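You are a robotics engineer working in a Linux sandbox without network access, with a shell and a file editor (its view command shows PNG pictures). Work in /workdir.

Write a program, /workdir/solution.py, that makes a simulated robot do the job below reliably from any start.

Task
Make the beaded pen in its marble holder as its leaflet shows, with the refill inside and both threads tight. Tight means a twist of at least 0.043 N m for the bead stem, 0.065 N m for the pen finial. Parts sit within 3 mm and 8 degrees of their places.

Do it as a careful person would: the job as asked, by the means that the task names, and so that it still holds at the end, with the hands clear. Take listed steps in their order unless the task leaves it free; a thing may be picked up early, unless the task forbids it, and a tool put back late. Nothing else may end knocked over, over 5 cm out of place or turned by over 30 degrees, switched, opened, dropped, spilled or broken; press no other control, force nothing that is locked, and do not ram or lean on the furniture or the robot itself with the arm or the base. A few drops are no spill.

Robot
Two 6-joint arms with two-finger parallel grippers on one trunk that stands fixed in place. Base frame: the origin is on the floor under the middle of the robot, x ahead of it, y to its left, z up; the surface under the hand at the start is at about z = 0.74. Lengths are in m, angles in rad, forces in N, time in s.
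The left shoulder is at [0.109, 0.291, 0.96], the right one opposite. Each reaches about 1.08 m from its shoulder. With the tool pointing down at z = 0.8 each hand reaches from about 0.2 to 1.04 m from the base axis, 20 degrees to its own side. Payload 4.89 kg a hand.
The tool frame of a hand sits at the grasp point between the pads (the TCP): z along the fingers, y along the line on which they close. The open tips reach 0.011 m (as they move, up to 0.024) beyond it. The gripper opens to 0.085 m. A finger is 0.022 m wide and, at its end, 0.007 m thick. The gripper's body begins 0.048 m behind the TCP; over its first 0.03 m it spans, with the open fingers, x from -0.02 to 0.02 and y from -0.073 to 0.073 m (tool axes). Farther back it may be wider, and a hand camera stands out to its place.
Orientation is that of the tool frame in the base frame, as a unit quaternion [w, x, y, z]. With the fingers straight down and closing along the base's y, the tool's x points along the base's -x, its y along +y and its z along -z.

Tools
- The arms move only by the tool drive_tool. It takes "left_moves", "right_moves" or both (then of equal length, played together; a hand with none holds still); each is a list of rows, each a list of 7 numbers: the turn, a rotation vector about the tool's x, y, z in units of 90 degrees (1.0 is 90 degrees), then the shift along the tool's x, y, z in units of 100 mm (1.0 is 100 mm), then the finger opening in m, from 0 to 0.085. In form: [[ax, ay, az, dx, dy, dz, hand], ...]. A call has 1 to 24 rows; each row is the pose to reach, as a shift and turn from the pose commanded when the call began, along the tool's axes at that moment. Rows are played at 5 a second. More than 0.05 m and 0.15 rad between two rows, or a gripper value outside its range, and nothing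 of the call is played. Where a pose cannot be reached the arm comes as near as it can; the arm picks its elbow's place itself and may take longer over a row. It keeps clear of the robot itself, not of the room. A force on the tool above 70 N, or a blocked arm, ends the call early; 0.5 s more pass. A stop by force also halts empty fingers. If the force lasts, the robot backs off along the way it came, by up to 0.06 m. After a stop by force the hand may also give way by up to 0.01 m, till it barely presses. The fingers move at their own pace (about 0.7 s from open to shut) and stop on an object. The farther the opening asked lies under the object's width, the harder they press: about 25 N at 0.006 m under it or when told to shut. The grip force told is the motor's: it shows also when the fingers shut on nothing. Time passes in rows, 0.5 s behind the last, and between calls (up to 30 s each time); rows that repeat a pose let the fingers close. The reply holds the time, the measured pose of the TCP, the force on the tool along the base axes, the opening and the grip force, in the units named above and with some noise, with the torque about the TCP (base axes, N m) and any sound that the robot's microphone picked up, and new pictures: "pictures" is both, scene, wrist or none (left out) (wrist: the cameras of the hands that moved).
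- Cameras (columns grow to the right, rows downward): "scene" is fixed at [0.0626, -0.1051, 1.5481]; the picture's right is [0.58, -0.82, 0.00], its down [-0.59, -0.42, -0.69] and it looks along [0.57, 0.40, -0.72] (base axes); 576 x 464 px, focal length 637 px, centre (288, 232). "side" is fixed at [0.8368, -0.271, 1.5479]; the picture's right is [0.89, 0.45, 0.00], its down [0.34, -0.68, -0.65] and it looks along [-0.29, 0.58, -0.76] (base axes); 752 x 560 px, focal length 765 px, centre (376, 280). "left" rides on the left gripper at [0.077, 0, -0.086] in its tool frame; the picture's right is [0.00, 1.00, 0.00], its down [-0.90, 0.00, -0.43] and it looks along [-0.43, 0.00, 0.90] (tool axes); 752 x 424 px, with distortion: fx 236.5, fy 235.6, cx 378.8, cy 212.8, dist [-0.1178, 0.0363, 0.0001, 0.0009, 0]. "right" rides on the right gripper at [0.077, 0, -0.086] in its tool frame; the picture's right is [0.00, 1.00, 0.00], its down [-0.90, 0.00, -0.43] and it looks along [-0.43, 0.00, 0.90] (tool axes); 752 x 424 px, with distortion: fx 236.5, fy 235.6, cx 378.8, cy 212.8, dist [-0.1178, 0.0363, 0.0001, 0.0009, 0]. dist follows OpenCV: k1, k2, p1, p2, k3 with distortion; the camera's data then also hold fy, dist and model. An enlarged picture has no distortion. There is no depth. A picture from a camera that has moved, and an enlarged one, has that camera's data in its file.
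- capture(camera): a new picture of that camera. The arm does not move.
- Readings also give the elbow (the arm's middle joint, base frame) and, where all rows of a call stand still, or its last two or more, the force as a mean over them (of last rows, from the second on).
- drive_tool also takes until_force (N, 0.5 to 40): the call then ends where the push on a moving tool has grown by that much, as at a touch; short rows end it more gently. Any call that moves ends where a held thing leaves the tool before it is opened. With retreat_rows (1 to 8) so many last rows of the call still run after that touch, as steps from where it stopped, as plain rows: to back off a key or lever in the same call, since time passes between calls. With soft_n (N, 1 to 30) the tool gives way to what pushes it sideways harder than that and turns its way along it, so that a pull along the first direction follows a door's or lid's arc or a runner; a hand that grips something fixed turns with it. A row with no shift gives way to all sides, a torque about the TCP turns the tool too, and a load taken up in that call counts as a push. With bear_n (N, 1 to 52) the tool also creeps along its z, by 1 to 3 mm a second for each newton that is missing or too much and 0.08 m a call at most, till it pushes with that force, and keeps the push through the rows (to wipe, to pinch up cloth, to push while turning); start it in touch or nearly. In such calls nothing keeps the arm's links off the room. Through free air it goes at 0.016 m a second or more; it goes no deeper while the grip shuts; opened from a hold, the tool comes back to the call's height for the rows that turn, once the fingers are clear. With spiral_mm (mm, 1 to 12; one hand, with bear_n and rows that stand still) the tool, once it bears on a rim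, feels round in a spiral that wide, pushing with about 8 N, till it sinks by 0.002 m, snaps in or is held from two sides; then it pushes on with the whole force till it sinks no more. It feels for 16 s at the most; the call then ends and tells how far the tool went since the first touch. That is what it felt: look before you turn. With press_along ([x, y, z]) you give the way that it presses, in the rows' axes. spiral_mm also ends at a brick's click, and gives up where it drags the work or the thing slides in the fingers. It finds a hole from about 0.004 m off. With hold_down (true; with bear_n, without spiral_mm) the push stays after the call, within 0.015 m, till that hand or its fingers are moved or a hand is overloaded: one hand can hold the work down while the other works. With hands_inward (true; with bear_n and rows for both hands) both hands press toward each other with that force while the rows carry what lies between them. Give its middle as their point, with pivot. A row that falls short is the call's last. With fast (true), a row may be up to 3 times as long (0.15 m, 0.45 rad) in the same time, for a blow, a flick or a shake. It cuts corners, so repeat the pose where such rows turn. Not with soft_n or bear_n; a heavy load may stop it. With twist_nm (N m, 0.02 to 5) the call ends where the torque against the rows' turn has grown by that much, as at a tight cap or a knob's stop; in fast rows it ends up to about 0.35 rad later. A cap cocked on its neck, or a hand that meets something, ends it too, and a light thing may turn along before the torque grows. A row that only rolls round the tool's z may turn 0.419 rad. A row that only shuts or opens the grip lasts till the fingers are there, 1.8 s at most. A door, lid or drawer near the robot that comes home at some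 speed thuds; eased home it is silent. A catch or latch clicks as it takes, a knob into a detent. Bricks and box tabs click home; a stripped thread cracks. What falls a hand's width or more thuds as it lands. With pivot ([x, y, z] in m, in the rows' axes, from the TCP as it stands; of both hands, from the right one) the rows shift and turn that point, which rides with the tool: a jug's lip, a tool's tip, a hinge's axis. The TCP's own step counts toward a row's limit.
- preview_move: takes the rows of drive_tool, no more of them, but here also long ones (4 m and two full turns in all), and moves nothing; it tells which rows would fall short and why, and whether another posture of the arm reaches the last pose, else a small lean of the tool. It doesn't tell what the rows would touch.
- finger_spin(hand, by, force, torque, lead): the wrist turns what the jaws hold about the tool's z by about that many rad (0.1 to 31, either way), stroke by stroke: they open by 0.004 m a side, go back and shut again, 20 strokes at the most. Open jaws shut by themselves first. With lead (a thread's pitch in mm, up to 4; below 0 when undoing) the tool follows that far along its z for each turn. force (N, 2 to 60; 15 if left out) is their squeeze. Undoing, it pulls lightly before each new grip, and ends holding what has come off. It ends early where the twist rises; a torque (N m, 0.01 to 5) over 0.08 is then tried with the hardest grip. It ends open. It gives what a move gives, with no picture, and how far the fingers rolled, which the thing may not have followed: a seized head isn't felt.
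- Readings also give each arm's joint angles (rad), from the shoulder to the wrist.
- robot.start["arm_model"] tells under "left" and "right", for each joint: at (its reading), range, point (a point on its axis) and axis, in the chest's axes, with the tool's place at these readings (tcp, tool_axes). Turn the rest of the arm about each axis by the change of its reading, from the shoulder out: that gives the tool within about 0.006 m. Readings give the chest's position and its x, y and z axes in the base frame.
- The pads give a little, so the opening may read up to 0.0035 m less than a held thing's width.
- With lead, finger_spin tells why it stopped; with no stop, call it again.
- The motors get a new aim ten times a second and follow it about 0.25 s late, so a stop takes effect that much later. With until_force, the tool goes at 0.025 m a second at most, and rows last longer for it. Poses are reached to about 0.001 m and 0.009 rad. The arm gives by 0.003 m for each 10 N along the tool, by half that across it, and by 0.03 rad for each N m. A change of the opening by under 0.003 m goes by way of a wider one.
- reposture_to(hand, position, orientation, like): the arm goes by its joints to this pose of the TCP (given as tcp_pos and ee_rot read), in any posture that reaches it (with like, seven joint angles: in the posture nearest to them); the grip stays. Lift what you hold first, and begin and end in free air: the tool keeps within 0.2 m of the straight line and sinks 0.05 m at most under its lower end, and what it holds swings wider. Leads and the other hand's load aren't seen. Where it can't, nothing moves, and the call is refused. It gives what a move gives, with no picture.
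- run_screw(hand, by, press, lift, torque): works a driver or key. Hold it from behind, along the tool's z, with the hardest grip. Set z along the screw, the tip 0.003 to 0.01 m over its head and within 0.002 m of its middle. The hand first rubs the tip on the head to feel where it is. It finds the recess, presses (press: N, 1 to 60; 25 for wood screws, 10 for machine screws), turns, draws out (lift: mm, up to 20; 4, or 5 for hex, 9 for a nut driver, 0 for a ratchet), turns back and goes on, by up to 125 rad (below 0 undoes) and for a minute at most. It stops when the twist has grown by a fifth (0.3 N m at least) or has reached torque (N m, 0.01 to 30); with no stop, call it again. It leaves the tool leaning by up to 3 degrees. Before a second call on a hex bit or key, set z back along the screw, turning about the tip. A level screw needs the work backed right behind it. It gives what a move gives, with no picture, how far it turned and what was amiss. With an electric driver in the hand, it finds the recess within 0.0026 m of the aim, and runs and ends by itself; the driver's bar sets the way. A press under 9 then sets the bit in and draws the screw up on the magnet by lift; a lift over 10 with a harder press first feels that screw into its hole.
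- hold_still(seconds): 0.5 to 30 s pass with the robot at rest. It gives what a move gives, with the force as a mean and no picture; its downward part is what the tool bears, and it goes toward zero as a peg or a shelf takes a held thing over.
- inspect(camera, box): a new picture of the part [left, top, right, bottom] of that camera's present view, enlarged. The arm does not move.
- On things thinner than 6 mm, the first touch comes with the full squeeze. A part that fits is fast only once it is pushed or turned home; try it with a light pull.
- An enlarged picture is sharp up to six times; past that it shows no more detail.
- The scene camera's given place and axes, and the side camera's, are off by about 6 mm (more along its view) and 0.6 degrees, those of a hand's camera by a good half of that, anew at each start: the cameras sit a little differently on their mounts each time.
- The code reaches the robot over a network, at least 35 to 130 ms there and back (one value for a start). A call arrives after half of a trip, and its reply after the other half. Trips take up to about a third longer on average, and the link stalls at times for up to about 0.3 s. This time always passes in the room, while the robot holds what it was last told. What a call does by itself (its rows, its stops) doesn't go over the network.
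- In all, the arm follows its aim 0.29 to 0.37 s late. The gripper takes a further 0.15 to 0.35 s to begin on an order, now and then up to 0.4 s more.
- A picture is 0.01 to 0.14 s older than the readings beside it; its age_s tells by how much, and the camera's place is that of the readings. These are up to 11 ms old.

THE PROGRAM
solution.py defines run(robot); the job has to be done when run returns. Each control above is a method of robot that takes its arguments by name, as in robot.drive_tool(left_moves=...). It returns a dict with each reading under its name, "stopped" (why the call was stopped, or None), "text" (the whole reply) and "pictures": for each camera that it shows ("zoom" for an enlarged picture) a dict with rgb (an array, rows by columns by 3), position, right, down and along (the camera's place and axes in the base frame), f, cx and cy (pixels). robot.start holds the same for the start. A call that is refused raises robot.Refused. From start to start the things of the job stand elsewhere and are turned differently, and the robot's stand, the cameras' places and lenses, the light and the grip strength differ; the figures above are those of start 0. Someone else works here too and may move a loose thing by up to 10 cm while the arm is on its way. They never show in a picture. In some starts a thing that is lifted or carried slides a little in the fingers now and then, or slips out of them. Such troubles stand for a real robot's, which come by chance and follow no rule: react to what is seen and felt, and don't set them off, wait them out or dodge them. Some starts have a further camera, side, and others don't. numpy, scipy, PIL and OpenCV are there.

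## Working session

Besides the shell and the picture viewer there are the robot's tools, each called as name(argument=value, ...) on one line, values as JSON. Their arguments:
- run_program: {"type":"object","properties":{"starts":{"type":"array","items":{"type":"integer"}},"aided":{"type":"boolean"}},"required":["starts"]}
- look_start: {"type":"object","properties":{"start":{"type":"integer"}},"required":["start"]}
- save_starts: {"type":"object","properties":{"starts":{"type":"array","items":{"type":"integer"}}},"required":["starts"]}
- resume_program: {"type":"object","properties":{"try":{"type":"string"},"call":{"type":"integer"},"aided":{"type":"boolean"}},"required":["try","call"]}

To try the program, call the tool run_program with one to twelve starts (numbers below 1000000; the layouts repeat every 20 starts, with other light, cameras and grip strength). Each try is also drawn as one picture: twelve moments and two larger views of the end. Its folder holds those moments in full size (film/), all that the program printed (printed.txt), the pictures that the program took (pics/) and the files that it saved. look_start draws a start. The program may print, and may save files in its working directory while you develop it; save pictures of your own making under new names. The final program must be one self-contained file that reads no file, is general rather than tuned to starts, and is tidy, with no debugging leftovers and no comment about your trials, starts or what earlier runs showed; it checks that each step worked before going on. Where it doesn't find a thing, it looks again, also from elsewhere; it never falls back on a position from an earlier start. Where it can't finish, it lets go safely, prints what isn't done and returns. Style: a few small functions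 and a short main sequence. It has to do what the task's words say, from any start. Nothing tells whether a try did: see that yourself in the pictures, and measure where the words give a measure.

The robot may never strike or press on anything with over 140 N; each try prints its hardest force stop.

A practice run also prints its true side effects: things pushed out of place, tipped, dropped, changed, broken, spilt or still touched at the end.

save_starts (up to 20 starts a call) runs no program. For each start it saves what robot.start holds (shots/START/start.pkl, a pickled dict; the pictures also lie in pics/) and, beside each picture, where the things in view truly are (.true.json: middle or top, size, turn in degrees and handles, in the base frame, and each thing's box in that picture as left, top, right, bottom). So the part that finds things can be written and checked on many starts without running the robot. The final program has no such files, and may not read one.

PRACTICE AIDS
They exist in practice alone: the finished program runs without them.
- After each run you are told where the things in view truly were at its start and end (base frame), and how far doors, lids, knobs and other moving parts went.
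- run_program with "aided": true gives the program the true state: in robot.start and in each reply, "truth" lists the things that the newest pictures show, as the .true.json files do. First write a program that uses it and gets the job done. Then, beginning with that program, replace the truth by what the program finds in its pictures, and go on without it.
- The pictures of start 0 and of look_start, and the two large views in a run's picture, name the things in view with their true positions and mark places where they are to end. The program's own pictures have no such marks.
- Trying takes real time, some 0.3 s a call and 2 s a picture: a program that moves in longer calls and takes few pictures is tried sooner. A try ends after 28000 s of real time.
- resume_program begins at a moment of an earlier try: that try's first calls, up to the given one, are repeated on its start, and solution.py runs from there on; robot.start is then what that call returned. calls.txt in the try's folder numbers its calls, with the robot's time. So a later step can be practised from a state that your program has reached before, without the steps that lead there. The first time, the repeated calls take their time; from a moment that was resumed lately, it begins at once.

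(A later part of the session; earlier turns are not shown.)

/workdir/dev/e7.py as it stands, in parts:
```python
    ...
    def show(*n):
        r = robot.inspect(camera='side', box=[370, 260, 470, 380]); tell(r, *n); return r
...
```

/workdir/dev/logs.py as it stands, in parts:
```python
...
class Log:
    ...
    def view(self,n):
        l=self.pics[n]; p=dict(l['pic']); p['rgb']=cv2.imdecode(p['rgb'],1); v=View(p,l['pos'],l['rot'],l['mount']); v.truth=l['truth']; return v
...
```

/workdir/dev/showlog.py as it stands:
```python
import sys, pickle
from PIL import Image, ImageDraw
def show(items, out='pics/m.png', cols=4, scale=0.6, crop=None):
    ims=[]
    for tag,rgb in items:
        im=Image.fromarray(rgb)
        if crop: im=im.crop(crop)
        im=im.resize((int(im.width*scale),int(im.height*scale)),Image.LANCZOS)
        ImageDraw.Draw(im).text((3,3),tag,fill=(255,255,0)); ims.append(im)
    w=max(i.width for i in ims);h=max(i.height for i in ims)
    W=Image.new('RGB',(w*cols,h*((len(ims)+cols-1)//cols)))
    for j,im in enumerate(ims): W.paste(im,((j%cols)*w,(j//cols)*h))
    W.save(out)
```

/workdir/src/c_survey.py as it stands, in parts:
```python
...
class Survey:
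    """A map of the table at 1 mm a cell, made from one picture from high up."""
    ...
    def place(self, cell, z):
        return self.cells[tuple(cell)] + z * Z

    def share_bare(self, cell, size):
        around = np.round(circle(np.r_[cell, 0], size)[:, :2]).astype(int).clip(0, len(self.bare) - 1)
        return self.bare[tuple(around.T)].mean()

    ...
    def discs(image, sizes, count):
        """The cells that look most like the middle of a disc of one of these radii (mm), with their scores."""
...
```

```bash
cd /workdir && grep -B9 'CARRY slipped' runs/018_start22/trace.txt | cut -c1-200; tail -5 runs/018_start22/calls.txt | cut -c1-200; grep -c . runs/018_start22/calls.txt; grep 'FIT' runs/018_start16/trace.txt | head -12 | cut -c1-180
```

```text
 225.3    #159 drive l 2 [832.3 231.  871.3] F [0.5, 0.3, 0.9] Tz -0.02 0.03 w 0.0296 g 0.0 
 226.4    #160 drive l 2 [837.  229.5 828.3] F [0.0, -0.9, -0.4] Tz 0.0 0.01 w 0.0296 g 0.1 
 227.9    #161 drive l 1 [837.  229.9 828.2] F [0.4, 1.8, -0.3] Tz 0.01 -0.03 w 0.0111 g 29.8 
 229.3    #162 drive l 3 [836.8 229.7 861.3] F [-0.8, -1.2, -0.6] Tz 0.02 -0.03 w 0.0002 g 24.3 
 230.6    #163 drive l 1 [836.8 229.6 861.6] F [0.6, 0.7, 1.0] Tz -0.02 0.0 w 0.03 g 0.1 
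 234.2    #164 hold_ l 0 [836.8 229.6 861.6] F [0.3, -0.6, 0.1] Tz -0.03 0.02 w 0.03 g 0.1 
 235.5    #165 drive l 3 [835.4 230.7 966.2] F [-0.1, 0.3, 0.3] Tz -0.01 -0.01 w 0.03 g 0.0 
 237.0    #166 drive l 4 [ 789.1  265.4 1109.2] F [-0.3, -0.5, -0.5] Tz -0.02 0.02 w 0.03 g 0.2 
 237.0 <look_over_table -> 
 237.0 CARRY slipped [{'name': 'pen barrel', 'centre': [0.835, 0.23, 0.785], 'size': [0.012, 0.012, 0.078], 'yaw': -108.0, 'tilt': 1, 'foot_top_z': [0.746, 0.824]}]
163 230.6 s drive_tool
164 234.2 s hold_still
165 235.5 s drive_tool
166 237.0 s drive_tool
167 237.1 s inspect
167
   8.8 FIT 0 pic [1] holder score 0.75 moved [-1.7  4.3  0. ] foot [736.6 227.7 740. ] top [736.6 227.7 782. ] lean 0.0 truth [0.735, 0.23, 0.761] 0 [0.74, 0.782]
  10.8 FIT 1 pic [2] holder score 0.76 moved [-0.1 -0.3  0. ] foot [736.5 227.4 740. ] top [736.5 227.4 782. ] lean 0.0 truth [0.735, 0.23, 0.761] 0 [0.74, 0.782]
  12.7 FIT 2 pic [3] holder score 0.84 moved [-1.2 -6.   0. ] foot [735.5 221.7 740. ] top [735.5 221.7 782. ] lean 0.0 truth [0.735, 0.23, 0.761] 0 [0.74, 0.782]
  15.0 FIT 3 pic [4] holder score 0.75 moved [1.  3.5 0. ] foot [737.6 231.2 740. ] top [737.6 231.2 782. ] lean 0.0 truth [0.735, 0.23, 0.761] 0 [0.74, 0.782]
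  18.6 FIT 4 pic [5] holder score 0.75 moved [0.3 3.3 0. ] foot [736.9 231.  740. ] top [736.9 231.  782. ] lean 0.0 truth [0.735, 0.23, 0.761] 0 [0.74, 0.782]
  20.5 FIT 5 pic [6] holder score 0.47 moved [-1.3  6.9  0. ] foot [735.4 234.5 740. ] top [735.4 234.5 782. ] lean 0.0 truth [0.735, 0.23, 0.761] 0 [0.74, 0.782]
  24.3 FIT 6 pic [7] holder score 0.48 moved [3.2 0.3 0. ] foot [739.9 228.  740. ] top [739.9 228.  782. ] lean 0.0 truth [0.735, 0.23, 0.761] 0 [0.74, 0.782]
  28.2 FIT 7 pic [8] holder score 0.54 moved [-3.8 -2.5  0. ] foot [732.9 225.2 740. ] top [732.9 225.2 782. ] lean 0.0 truth [0.735, 0.23, 0.761] 0 [0.74, 0.782]
  40.6 FIT 8 pic [10] barrel score 0.89 moved [-2.2  3.8  0. ] foot [668.3 402.4 744. ] top [668.3 402.4 822. ] lean 0.0 truth [0.668, 0.403, 0.783] 0 [0.744, 0.822]
  45.7 FIT 9 pic [11] barrel score 0.87 moved [0.1 0.2 0. ] foot [668.3 402.6 744. ] top [668.3 402.6 822. ] lean 0.0 truth [0.668, 0.403, 0.783] 0 [0.744, 0.822]
```

```bash
cd /workdir && cat > /tmp/a.py <<'E'
import sys; sys.path.insert(0,'/workdir/dev')
from logs import *
L=Log('017_start22'); ims=[]
for n in range(len(L.pics)-5,len(L.pics)):
    S=Survey(L.view(n)); p=np.array([.776,.251])
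    c=np.round((p-S.cells[0,0,:2])*1000).astype(int)
    print(n,[(round(float(s),2),(cell-c).tolist(),round(S.share_bare(cell,23),2)) for s,cell in S.discs(S.image,(6,7,8,9,10),200) if np.abs(cell-c).max()<20],[(s.place[:2]*1000,s.tint,s.merit) for s in S.sightings if np.linalg.norm(s.place[:2]-p)<.02])
    im=S.image.copy(); vis=im.copy(); vis[S.bare]=vis[S.bare]*[.6,1,.6]
    ims.append((str(n),np.concatenate([x[c[0]-50:c[0]+50,c[1]-50:c[1]+50] for x in (im,vis)])))
show(ims,'/workdir/pics/m.png',cols=5,scale=2.4)
E
python3 /tmp/a.py
```

```text
66 [(0.71, [2, 2], np.float64(0.54)), (0.63, [-11, 4], np.float64(0.77))] [(array([777.98, 253.25]), array([ 0.11, -0.21, -0.3 ]), np.float64(1.0349599838256835)), (array([764.98, 255.25]), array([ 0.01, -0.02, -0.19]), np.float64(1.0970443129539489))]
67 [(0.69, [2, 7], np.float64(0.65))] [(array([777.67, 257.57]), array([ 0.03, -0.28, -0.53]), np.float64(1.0819047808647155))]
68 [(0.75, [2, 3], np.float64(0.52)), (0.68, [-11, 1], np.float64(0.65))] [(array([778.08, 254.04]), array([ 0.12, -0.23, -0.3 ]), np.float64(1.0613910555839539)), (array([765.08, 252.04]), array([ 0.01, -0.01, -0.17]), np.float64(1.072463285923004))]
69 [(0.67, [3, 6], np.float64(0.52)), (0.67, [-10, 3], np.float64(0.67))] [(array([778.6 , 257.44]), array([ 0.05, -0.21, -0.52]), np.float64(0.9871379733085632)), (array([765.6 , 254.44]), array([-0.  , -0.03, -0.15]), np.float64(1.072375202178955))]
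70 [(0.73, [2, 3], np.float64(0.58)), (0.66, [-11, 0], np.float64(0.77))] [(array([778.49, 254.49]), array([ 0.09, -0.18, -0.32]), np.float64(1.0754772186279298)), (array([765.49, 251.49]), array([ 0.01, -0.01, -0.16]), np.float64(1.120136284828186))]
```

View /workdir/start0/pics/000_side.png

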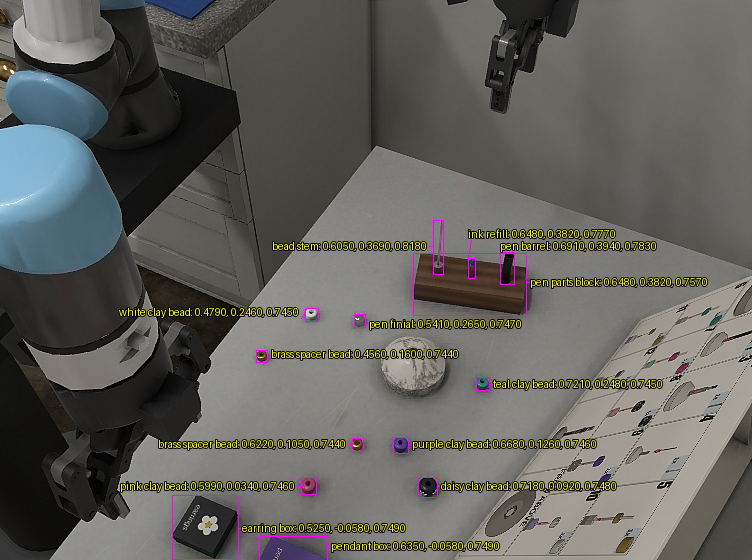

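```bash
cd /workdir; ls; cat build.sh; wc -l src/*.py; cat src/a_head.py src/b_vision.py
```

```text
build.sh
dev
mont.py
pics
runs
shots
solution.py
src
start0
#!/bin/bash
# usage: build.sh [final | extra.py]
cd /workdir
if [ "$1" = final ]; then cat src/[a-y]_*.py > solution.py; else cat src/[a-y]_*.py $1 src/z_dev.py > solution.py; fi
python3 -c "import ast;ast.parse(open('solution.py').read())" && wc -l solution.py
   94 src/a_head.py
  150 src/b_vision.py
  115 src/c_survey.py
  117 src/d_hand.py
  381 src/e_job.py
   69 src/z_dev.py
  926 total
"""Makes the beaded pen in its marble holder.

The left hand fetches every part and finds it with its own camera, by matching the part's
outline to the picture. The right hand holds the barrel while a thread is turned.
"""
from collections import namedtuple

import cv2
import numpy as np
from scipy import ndimage
from scipy.optimize import least_squares
from scipy.spatial.distance import cdist
from scipy.spatial.transform import Rotation

X, Y, Z = np.eye(3)

# Heights above the floor, in m.
TABLE = 0.740
BLOCK_TOP = TABLE + 0.034
PEN_HINGE = TABLE + 0.031
HOLDER_TOP = TABLE + 0.042
BARREL_TOP = TABLE + 0.084
COLLAR_TOP = TABLE + 0.096
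ROD_TOP = TABLE + 0.180
TRAVEL = ROD_TOP + 0.045
OPEN = 0.03
LEFT_SHOULDER = np.array([0.06, 0.42])

# A part is a solid of revolution: convex bodies and sharp rings, as (radius, height) over its foot.
# Its tint is its colour against the table's: log red/green, log blue/green, log brightness.
Part = namedtuple('Part', 'name bodies rings tint', defaults=[(), None])
Pose = namedtuple('Pose', 'foot axis')


def rounded(radius, height, corner, lower_corner):
    turns = np.linspace(0, np.pi / 2, 6)
    return ([(radius - lower_corner * (1 - np.sin(t)), lower_corner * (1 - np.cos(t))) for t in turns]
            + [(radius - corner * (1 - np.cos(t)), height - corner * (1 - np.sin(t))) for t in turns])


def bead(name, radius, height, corner, tint):
    return Part(name + ' bead', [rounded(radius, height, corner, corner)], [(0.0032, height)], tint)


BRASS = bead('brass', 0.0064, 0.008, 0.0007, (0.2, -0.62, -0.25))
TEAL = bead('teal', 0.0076, 0.010, 0.0024, (-0.68, 0.0, -0.35))
PINK = bead('pink', 0.0084, 0.012, 0.0030, (0.77, 0.46, -0.15))
DAISY = bead('daisy', 0.0097, 0.016, 0.0043, (0.0, 0.05, -0.85))
PURPLE = bead('purple', 0.0084, 0.012, 0.0030, (0.21, 0.69, -0.3))
WHITE = bead('white', 0.0076, 0.010, 0.0024, (0.0, 0.0, 0.28))
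FINIAL = Part('finial', [rounded(0.0070, 0.014, 0.0068, 0.0005)], [], (0.0, 0.0, -0.15))
BEADS = [BRASS, TEAL, PINK, DAISY, PURPLE, WHITE, BRASS]
SMALL_PARTS = [BRASS, TEAL, PINK, DAISY, PURPLE, WHITE, FINIAL]
BARREL = Part('barrel', [[(0.0008, 0), (0.0059, 0.016), (0.0059, 0.078)]], [(0.0059, 0.078), (0.0047, 0.078)])
REFILL = Part('refill', [[(0.0005, 0), (0.003, 0.009), (0.003, 0.046)],
                         [(0.003, 0.046), (0.003, 0.054), (0.002, 0.055)]])
STEM = Part('stem', [[(0.0064, 0.007), (0.0064, 0.019)], [(0.0014, 0.019), (0.0014, 0.101), (0.0004, 0.103)]],
            [(0.0064, 0.019)])
HOLDER = Part('holder', [], [(0.0063, 0.0405), (0.0078, 0.042)])


class Failed(Exception):
    """The job can't go on."""


def unit(v):
    return v / np.linalg.norm(v, axis=-1, keepdims=True)


def height(part):
    return max(h for body in (*part.bodies, part.rings) for _, h in body)


def radius(part):
    return max(r for body in (*part.bodies, part.rings) for r, _ in body)


def top_of(part, pose):
    return pose.foot + height(part) * pose.axis


def at_height(point, z):
    return np.array([point[0], point[1], z])


def turn(vector):
    return Rotation.from_rotvec(vector).as_matrix()


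def downward(yaw, tilt=0.0):
    """Orientation of a hand that points down, tipped about the line on which it closes."""
    return turn(yaw * Z) @ np.diag([-1.0, 1.0, -1.0]) @ turn(tilt * Y)


# ---------------------------------------------------------------- pictures

def slopes(rgb, blur):
    """Colour slopes along the columns and the rows, relative to the local brightness."""
    soft = cv2.GaussianBlur(np.log(rgb.astype(np.float32) + 15), (0, 0), blur)
    return cv2.Sobel(soft, -1, 1, 0) * (blur / 8), cv2.Sobel(soft, -1, 0, 1) * (blur / 8)


def crossing(gx, gy, nx, ny):
    """How strongly the colour changes along the direction n, and not across it."""
    return np.maximum(np.linalg.norm(gx * nx + gy * ny, axis=-1) - np.linalg.norm(gx * ny - gy * nx, axis=-1), 0)


class View:
    """A picture of a hand's camera, with the camera's place corrected by the error of its mount."""

    def __init__(self, picture, hand_pos, hand_rot, mount):
        self.rgb, self.hand_pos, self.hand_rot = picture['rgb'], hand_pos, hand_rot
        self.focal = np.array([picture['f'], picture.get('fy', picture['f'])])
        self.centre = np.array([picture['cx'], picture['cy']]) - 0.5
        self.bend = picture.get('dist', [0, 0])[:2]
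        self.given = Rotation.from_matrix([picture['right'], picture['down'], picture['along']]).as_matrix()
        self.slopes = {}
        self.remount(mount)

    def remount(self, mount):
        self.pos = self.hand_pos + mount[:3] @ self.given
        self.axes = turn(mount[3:]) @ self.given

    def project(self, points):
        local = (points - self.pos) @ self.axes.T
        flat = local[..., :2] / np.maximum(local[..., 2:], 1e-3)
        r2 = (flat * flat).sum(-1, keepdims=True)
        return flat * (1 + self.bend[0] * r2 + self.bend[1] * r2 * r2) * self.focal + self.centre

    def shows(self, pixels):
        return ((pixels > 1) & (pixels < np.array(self.rgb.shape[1::-1]) - 2)).all(-1)

    def scale(self, point):
        """Pixels per metre at that point."""
        return self.focal[0] / ((point - self.pos) @ self.axes[2])

    def colours(self, points):
        pixels = self.project(points).astype(np.float32)
        return cv2.remap(self.rgb, pixels[..., 0], pixels[..., 1], cv2.INTER_LINEAR)

    def contrast(self, pixels, normals, blur=1.0):
        """Edge strength at rows of pixels, each row with its own normal."""
        if blur not in self.slopes:
            self.slopes[blur] = slopes(self.rgb, blur)
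        pixels = pixels.astype(np.float32)
        gx, gy = (cv2.remap(g, pixels[..., 0], pixels[..., 1], cv2.INTER_LINEAR) for g in self.slopes[blur])
        return crossing(gx, gy, normals[:, None, :1], normals[:, None, 1:])


def circle(centre, size, axis=Z, count=48):
    u = unit(np.cross(axis, X if abs(axis[0]) < 0.8 else Y))
    angles = np.linspace(0, 2 * np.pi, count, endpoint=False)[:, None]
    return centre + size * (np.cos(angles) * u + np.sin(angles) * np.cross(axis, u))


def silhouette(view, body, pose, count=96):
    surface = np.concatenate([circle(pose.foot + h * pose.axis, r, pose.axis, 72) for r, h in body])
    pixels = view.project(surface)
    hull = cv2.convexHull(pixels.astype(np.float32), returnPoints=False)[:, 0]
    hull = np.r_[hull, hull[0]]
    way = np.r_[0, np.cumsum(np.linalg.norm(np.diff(pixels[hull], axis=0), axis=1))]
    stops = np.linspace(0, way[-1], count, endpoint=False)
    return np.stack([np.interp(stops, way, coordinate) for coordinate in surface[hull].T], 1)


def outline(view, part, pose, floor=0.0):
    """Points on the part's visible edges above the floor height, and their normals in the picture."""
    loops = [silhouette(view, body, pose) for body in part.bodies]
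    loops += [circle(pose.foot + h * pose.axis, r, pose.axis) for r, h in part.rings]
    pixels = [view.project(loop) for loop in loops]
    along = np.concatenate([unit(np.roll(p, -1, 0) - np.roll(p, 1, 0)) for p in pixels])
    points = np.concatenate(loops)
    keep = (points[:, 2] > floor) & view.shows(np.concatenate(pixels))
    return points[keep], along[keep, ::-1] * [1, -1]


def agreement(view, points, normals, shifts=0.0, blur=1.0):
    """For each shift of the outline, the share of it that lies on edges of the picture."""
    if len(points) < 10:
        return np.zeros(1)
    contrast = view.contrast(view.project(points[:, None] + shifts), normals, blur)
    return (contrast / (contrast + 0.015)).mean(0)


def nearest_edges(view, points, normals, reach):
    """The picture's edges within reach (pixels) of the outline, and a weight for each."""
    steps = np.linspace(-reach, reach, 25)
    pixels = view.project(points)
    contrast = view.contrast(pixels[:, None] + steps[:, None] * normals[:, None], normals)
    best = (contrast * (1 - 0.4 * (steps / reach) ** 2)).argmax(1)
    strength = contrast[np.arange(len(best)), best] * (best > 0) * (best < len(steps) - 1)
    return pixels + steps[best, None] * normals, strength / (strength + 0.015)


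def search(views, part, pose, reach, floor=0.0, hinge=None):
    """The pose within reach where the part's outline agrees best with the pictures.

    The part is shifted level or, given the height of a hinge, leant so that its top shifts.
    """
    top = top_of(part, pose)
    steps = np.linspace(-reach, reach, 2 * min(int(reach * views[0].scale(top) / 2) + 1, 45) + 1)
    shifts = np.stack(np.meshgrid(steps, steps, [0]), -1).reshape(-1, 3)

    def share(z):
        return np.ones_like(z) if hinge is None else (z - hinge) / (top[2] - hinge)

    total = 0
    for view in views:
        points, normals = outline(view, part, pose, floor)
        total = total + agreement(view, points, normals, share(points[:, 2:, None]) * shifts, 1.5)
    foot = pose.foot + share(pose.foot[2]) * shifts[total.argmax()]
    return Pose(foot, unit(top + shifts[total.argmax()] - foot))


def refine(views, part, pose, floor=0.0, rise=0.0, lean=0.0):
    """Fits the pose to the edges; it may also rise (m) and lean (rad) by about so much. Gives pose and score."""
    give = np.array([0.003, 0.003, rise, lean, lean, lean])
    middle, change = pose.foot + pose.axis * height(part) / 2, np.zeros(6)

    def moved(points, change):
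        return (points - middle) @ turn(change[3:] * give[3:]).T + middle + change[:3] * give[:3]

    def posed(change):
        return Pose(moved(pose.foot, change), turn(change[3:] * give[3:]) @ pose.axis)

    for reach in (3, 2):
        pairs = []
        for view in views:
            points, normals = outline(view, part, posed(change), floor)
            if len(points):
                at_rest = (points - middle - change[:3] * give[:3]) @ turn(change[3:] * give[3:]) + middle
                pairs.append((view, at_rest, normals, *nearest_edges(view, points, normals, reach)))
        change = least_squares(lambda c: np.concatenate([c] + [
            ((view.project(moved(points, c)) - edges) * normals).sum(1) * weights
            for view, points, normals, edges, weights in pairs]), change, loss='soft_l1', f_scale=reach / 5).x
    pose = posed(change)
    return pose, np.mean([agreement(view, *outline(view, part, pose, floor))[0] for view in views])


def locate(views, part, pose, reach, floor=0.0, hinge=None, rise=0.0, lean=0.0):
    """Where the part is, near the given pose, and how well its outline agrees there (0 to 1)."""
    return refine(views, part, search(views, part, pose, reach, floor, hinge), floor, rise, lean)
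```

```bash
cd /workdir; cat src/c_survey.py src/d_hand.py
```

```text
# ---------------------------------------------------------------- the table from above

Sighting = namedtuple('Sighting', 'place tint merit')


def tint(colour, table_colour):
    red, green, blue = np.log((np.asarray(colour, float) + 15) / (table_colour + 15.0))
    return np.array([red - green, blue - green, (red + green + blue) / 3])


def tint_gap(part, seen):
    return np.linalg.norm((seen - part.tint) * [1, 1, 0.6])


class Survey:
    """A map of the table at 1 mm a cell, made from one picture from high up."""

    def __init__(self, view):
        self.view = view
        steps = np.arange(-450, 451) * 1e-3
        self.cells = np.stack(np.broadcast_arrays(view.pos[0] + steps[:, None], view.pos[1] + steps, 0.0), -1)
        self.image = view.colours(self.cells + (TABLE + 0.007) * Z)
        seen = view.shows(view.project(self.cells + TABLE * Z))
        plain = seen & (np.sqrt(sum(g * g for g in slopes(self.image, 1.0)).sum(-1)) < 0.022)
        patches, _ = ndimage.label(ndimage.binary_opening(plain, np.ones((5, 5))))
        light = self.image.min(-1) > 0.75 * np.percentile(self.image[seen].min(-1), 80)
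        self.bare = patches == np.bincount(patches[light & (patches > 0)]).argmax()
        self.table_colour = np.median(self.image[self.bare], 0)
        self.depth = np.where(seen, 1e-3 * ndimage.distance_transform_edt(seen & ~self.bare), 0.01)
        self.sightings = self.small_things()

    def place(self, cell, z):
        return self.cells[tuple(cell)] + z * Z

    def share_bare(self, cell, size):
        around = np.round(circle(np.r_[cell, 0], size)[:, :2]).astype(int).clip(0, len(self.bare) - 1)
        return self.bare[tuple(around.T)].mean()

    @staticmethod
    def discs(image, sizes, count):
        """The cells that look most like the middle of a disc of one of these radii (mm), with their scores."""
        gx, gy = slopes(image, 1.0)
        maps = np.zeros((len(sizes),) + image.shape[:2], np.float32)
        for angle in np.linspace(0, np.pi, 12, endpoint=False):
            nx, ny = float(np.cos(angle)), float(np.sin(angle))
            contrast = crossing(gx, gy, nx, ny)
            contrast /= contrast + 0.02
            for total, size in zip(maps, sizes):
                for way in (size, -size):
                    total += cv2.warpAffine(contrast, np.float32([[1, 0, way * nx], [0, 1, way * ny]]), image.shape[1::-1])
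        score = maps.max(0) / 24
        tops = np.argwhere((score == ndimage.maximum_filter(score, 15)) & (score > 0.25))
        return sorted(((score[tuple(cell)], cell) for cell in tops), key=lambda top: -top[0])[:count]

    def holder(self):
        image = self.view.colours(self.cells + (TABLE + 0.014) * Z)
        for _, cell in self.discs(image, (39, 40.5), 8):
            inside = image[cell[0] - 25:cell[0] + 26, cell[1] - 25:cell[1] + 26].reshape(-1, 3)
            if self.share_bare(cell, 55) > 0.4 and np.abs(tint(np.median(inside, 0), self.table_colour)).max() < 0.4:
                return self.place(cell, TABLE)

    def block(self):
        """The middle of the wooden block's top and the direction of its row of parts, away from the robot."""
        shades = np.log((self.view.colours(self.cells + BLOCK_TOP * Z) + 15.0) / (self.table_colour + 15.0))
        red, green, blue = cv2.GaussianBlur(shades, (0, 0), 1.0).transpose(2, 0, 1)
        brown = (red - green > 0.15) & (green - blue > 0.05) & (green < -0.25)
        patches, _ = ndimage.label(ndimage.binary_opening(ndimage.binary_closing(brown, np.ones((5, 5))), np.ones((7, 7))))
        for number in np.nonzero(np.bincount(patches.ravel())[1:] > 4000)[0] + 1:
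            middle, sides, angle = cv2.minAreaRect(np.argwhere(patches == number).astype(np.float32))
            if 45 < min(sides) < 85 and 125 < max(sides) < 175:
                angle = np.radians(angle) + (np.pi / 2 if sides[1] > sides[0] else 0)
                row = np.array([np.cos(angle), np.sin(angle), 0])
                return self.place(np.round(middle).astype(int), BLOCK_TOP), row * np.sign(row[0] + 1e-9)

    def small_things(self):
        """Everything of a bead's size that lies on bare table."""
        found = []
        for score, cell in self.discs(self.image, (6, 7, 8, 9, 10), 200):
            share = self.share_bare(cell, 23)
            if score > 0.5 and share > 0.3:
                place = self.place(cell, TABLE)
                body = self.view.colours(circle(place + 0.008 * Z, 0.0045)[None])[0]
                around = self.view.colours(circle(place, 0.019)[None])[0]
                found.append(Sighting(place, tint(np.median(body, 0), np.median(around, 0)), score + 0.6 * share))
        return found

    def likely(self, part):
        """The sightings that may be this part, the likeliest first."""
        def doubt(sighting):
            return 2 * tint_gap(part, sighting.tint) - sighting.merit

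        return [sighting for sighting in sorted(self.sightings, key=doubt)[:3] if doubt(sighting) < -0.35]

    def strike_off(self, sighting):
        self.sightings = [other for other in self.sightings if other is not sighting]

    def freest_yaw(self, place, pen):
        """The hand's yaw that leaves most room round the fingers, the gripper and the camera at that place."""
        cells, depth = self.cells[::2, ::2, :2], self.depth[::2, ::2]
        away = np.linalg.norm(cells - place[:2], axis=-1)
        low = np.r_[cells[(depth > 0.005) & (away > 0.014) & (away < 0.07)], [pen[:2]]]
        tall = np.r_[cells[(depth > 0.045) & (away < 0.16)], [pen[:2]]]
        fingers = [(x, y, 0) for x in (-0.012, 0, 0.012) for y in (-0.028, -0.018, 0.018, 0.028)] + [(0.022, 0, 0)]
        gripper = [(x, y, 0) for x in (-0.02, 0.02) for y in np.linspace(-0.07, 0.07, 9)]
        camera = [(x, y, 0) for x in np.linspace(0.03, 0.1, 5) for y in (-0.025, 0, 0.025)]

        def room(shape, yaw, things):
            return cdist((place + np.array(shape) @ downward(yaw).T)[:, :2], things).min()

        def merit(yaw):
            return min(room(fingers, yaw, low) / 0.012, room(gripper + camera, yaw, tall) / 0.035, 1) - 0.05 * abs(yaw)

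        return max(np.linspace(-2.4, 2.4, 33), key=merit)


# ---------------------------------------------------------------- a hand

class Slipped(Exception):
    """The part has left the fingers."""


def within_reach(pos, tilt=0.0):
    """The point itself, or the nearest at its height that the left hand reaches from above."""
    out = pos[:2] - LEFT_SHOULDER
    reach = 0.103 - 0.3 * tilt + np.sqrt(0.81 ** 2 - (pos[2] - 0.718) ** 2)
    return at_height(LEFT_SHOULDER + out * min(1, reach / np.linalg.norm(out)), pos[2])


class Hand:
    """One arm. It keeps track of the pose that it was last told, since rows count from there."""

    def __init__(self, robot, side):
        self.robot, self.side = robot, side
        self.read(robot.start)
        self.aim_here()
        self.opening, self.held = 0.085, None
        picture = robot.start['pictures'][side]
        lever = np.array([picture['right'], picture['down'], picture['along']]) @ (picture['position'] - self.pos)
        self.mount = np.r_[lever, 0, 0, 0]
        self.wide_view = View(picture, self.pos, self.rot, self.mount)

    def read(self, reply):
        w, x, y, z = reply[self.side + '_ee_rot']
        self.pos, self.rot = np.array(reply[self.side + '_tcp_pos']), Rotation.from_quat([x, y, z, w]).as_matrix()
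        self.width, self.reply = reply[self.side + '_gripper_width'], reply

    def aim_here(self):
        self.aim = self.pos, self.rot
        self.yaw = np.arctan2(-self.rot[0, 1], self.rot[1, 1])
        self.tilt = np.arctan2(self.rot[2, 0], -self.rot[2, 2])

    def drive(self, poses, **limits):
        """Plays poses as rows; tells whether the hand got to the last."""
        (pos, rot), (goal_pos, goal_rot), width = self.aim, poses[-1], self.width
        rows = [[*Rotation.from_matrix(rot.T @ r).as_rotvec() / (np.pi / 2), *rot.T @ (p - pos) * 10, self.opening]
                for p, r in poses]
        self.read(self.robot.drive_tool(**{self.side + '_moves': np.round(rows, 6).tolist()}, **limits))
        slack = 0.004 + 0.02 * np.linalg.norm(goal_pos - pos)
        arrived = not self.reply['stopped'] and np.linalg.norm(self.pos - goal_pos) < slack
        if arrived:
            twisted = Rotation.from_matrix(goal_rot.T @ self.rot).as_rotvec()
            self.aim = goal_pos + 0.4 * (self.pos - goal_pos), goal_rot @ turn(0.4 * twisted)
        else:
            self.aim_here()
        if self.held and self.width < max(0.0012, width - 0.004):
            self.held = None
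            raise Slipped
        return arrived

    def move(self, pos=None, yaw=None, tilt=None, opening=None, step=0.045, **limits):
        """Goes in a straight line; tells whether it got there."""
        self.opening = self.opening if opening is None else opening
        start = np.r_[self.aim[0], self.yaw, self.tilt]
        goal = np.r_[start[:3] if pos is None else pos, self.yaw if yaw is None else yaw,
                     self.tilt if tilt is None else tilt]
        count = int(max(np.linalg.norm(goal[:3] - start[:3]) / step, np.linalg.norm(goal[3:] - start[3:]) / 0.13)) + 1
        way = np.linspace(start, goal, count + 1)[1:]
        for leg in np.array_split(way, (count + 21) // 22):
            self.yaw, self.tilt = leg[-1, 3:]
            if not self.drive([(row[:3], downward(*row[3:])) for row in leg], **limits):
                return False
        return True

    def go(self, pos=None, yaw=None, tilt=None, opening=None, step=0.045):
        """A move through free air."""
        if not self.move(pos, yaw, tilt, opening, step):
            raise Failed(f'the {self.side} hand was stopped on its way')

    def travel(self, pos, yaw=None, tilt=0.0, opening=None):
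        """Goes to pos over the top of everything on the table."""
        if self.pos[2] < TRAVEL - 0.008:
            self.go(within_reach(at_height(self.aim[0], TRAVEL), self.tilt))
        self.go(within_reach(at_height(pos, max(pos[2], TRAVEL)), tilt), yaw, tilt, opening)
        if pos[2] < TRAVEL:
            self.go(within_reach(pos, tilt))

    def roll(self, yaw, sink=0.0):
        """Rolls about the tool's own axis to that yaw and sinks meanwhile."""
        (pos, rot), angle = self.aim, self.yaw - yaw
        shares = np.linspace(0, 1, int(abs(angle) / 0.41) + 2)[1:]
        self.yaw = yaw
        self.drive([(pos + share * sink * rot[:, 2], rot @ turn(share * angle * Z)) for share in shares])

    def grip(self, opening):
        self.opening = opening
        self.drive([self.aim])

    def release(self):
        self.held = None
        self.grip(OPEN)

    def to_world(self, pose):
        return Pose(self.pos + self.rot @ pose.foot, self.rot @ pose.axis)

    def to_tool(self, pose):
        return Pose(self.rot.T @ (pose.foot - self.pos), self.rot.T @ pose.axis)

    def picture(self, box):
        reply = self.robot.inspect(camera=self.side, box=[int(round(edge)) for edge in box])
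        return View(reply['pictures']['zoom'], self.pos, self.rot, self.mount)

    def look(self, *points, margin=0.015):
        """An enlarged picture that shows these points with a margin round them."""
        wide = self.wide_view
        around = np.array([p + margin * way for p in points for way in (X, -X, Y, -Y)])
        pixels = wide.project((around - self.pos) @ self.rot @ wide.hand_rot.T + wide.hand_pos)
        size = np.array(wide.rgb.shape[1::-1])
        half = size / 2 * np.clip((np.ptp(pixels, axis=0) / size).max(), 1 / 6, 1)
        middle = np.clip((pixels.min(0) + pixels.max(0)) / 2, half, size - half)
        return self.picture([*middle - half, *middle + half])
```

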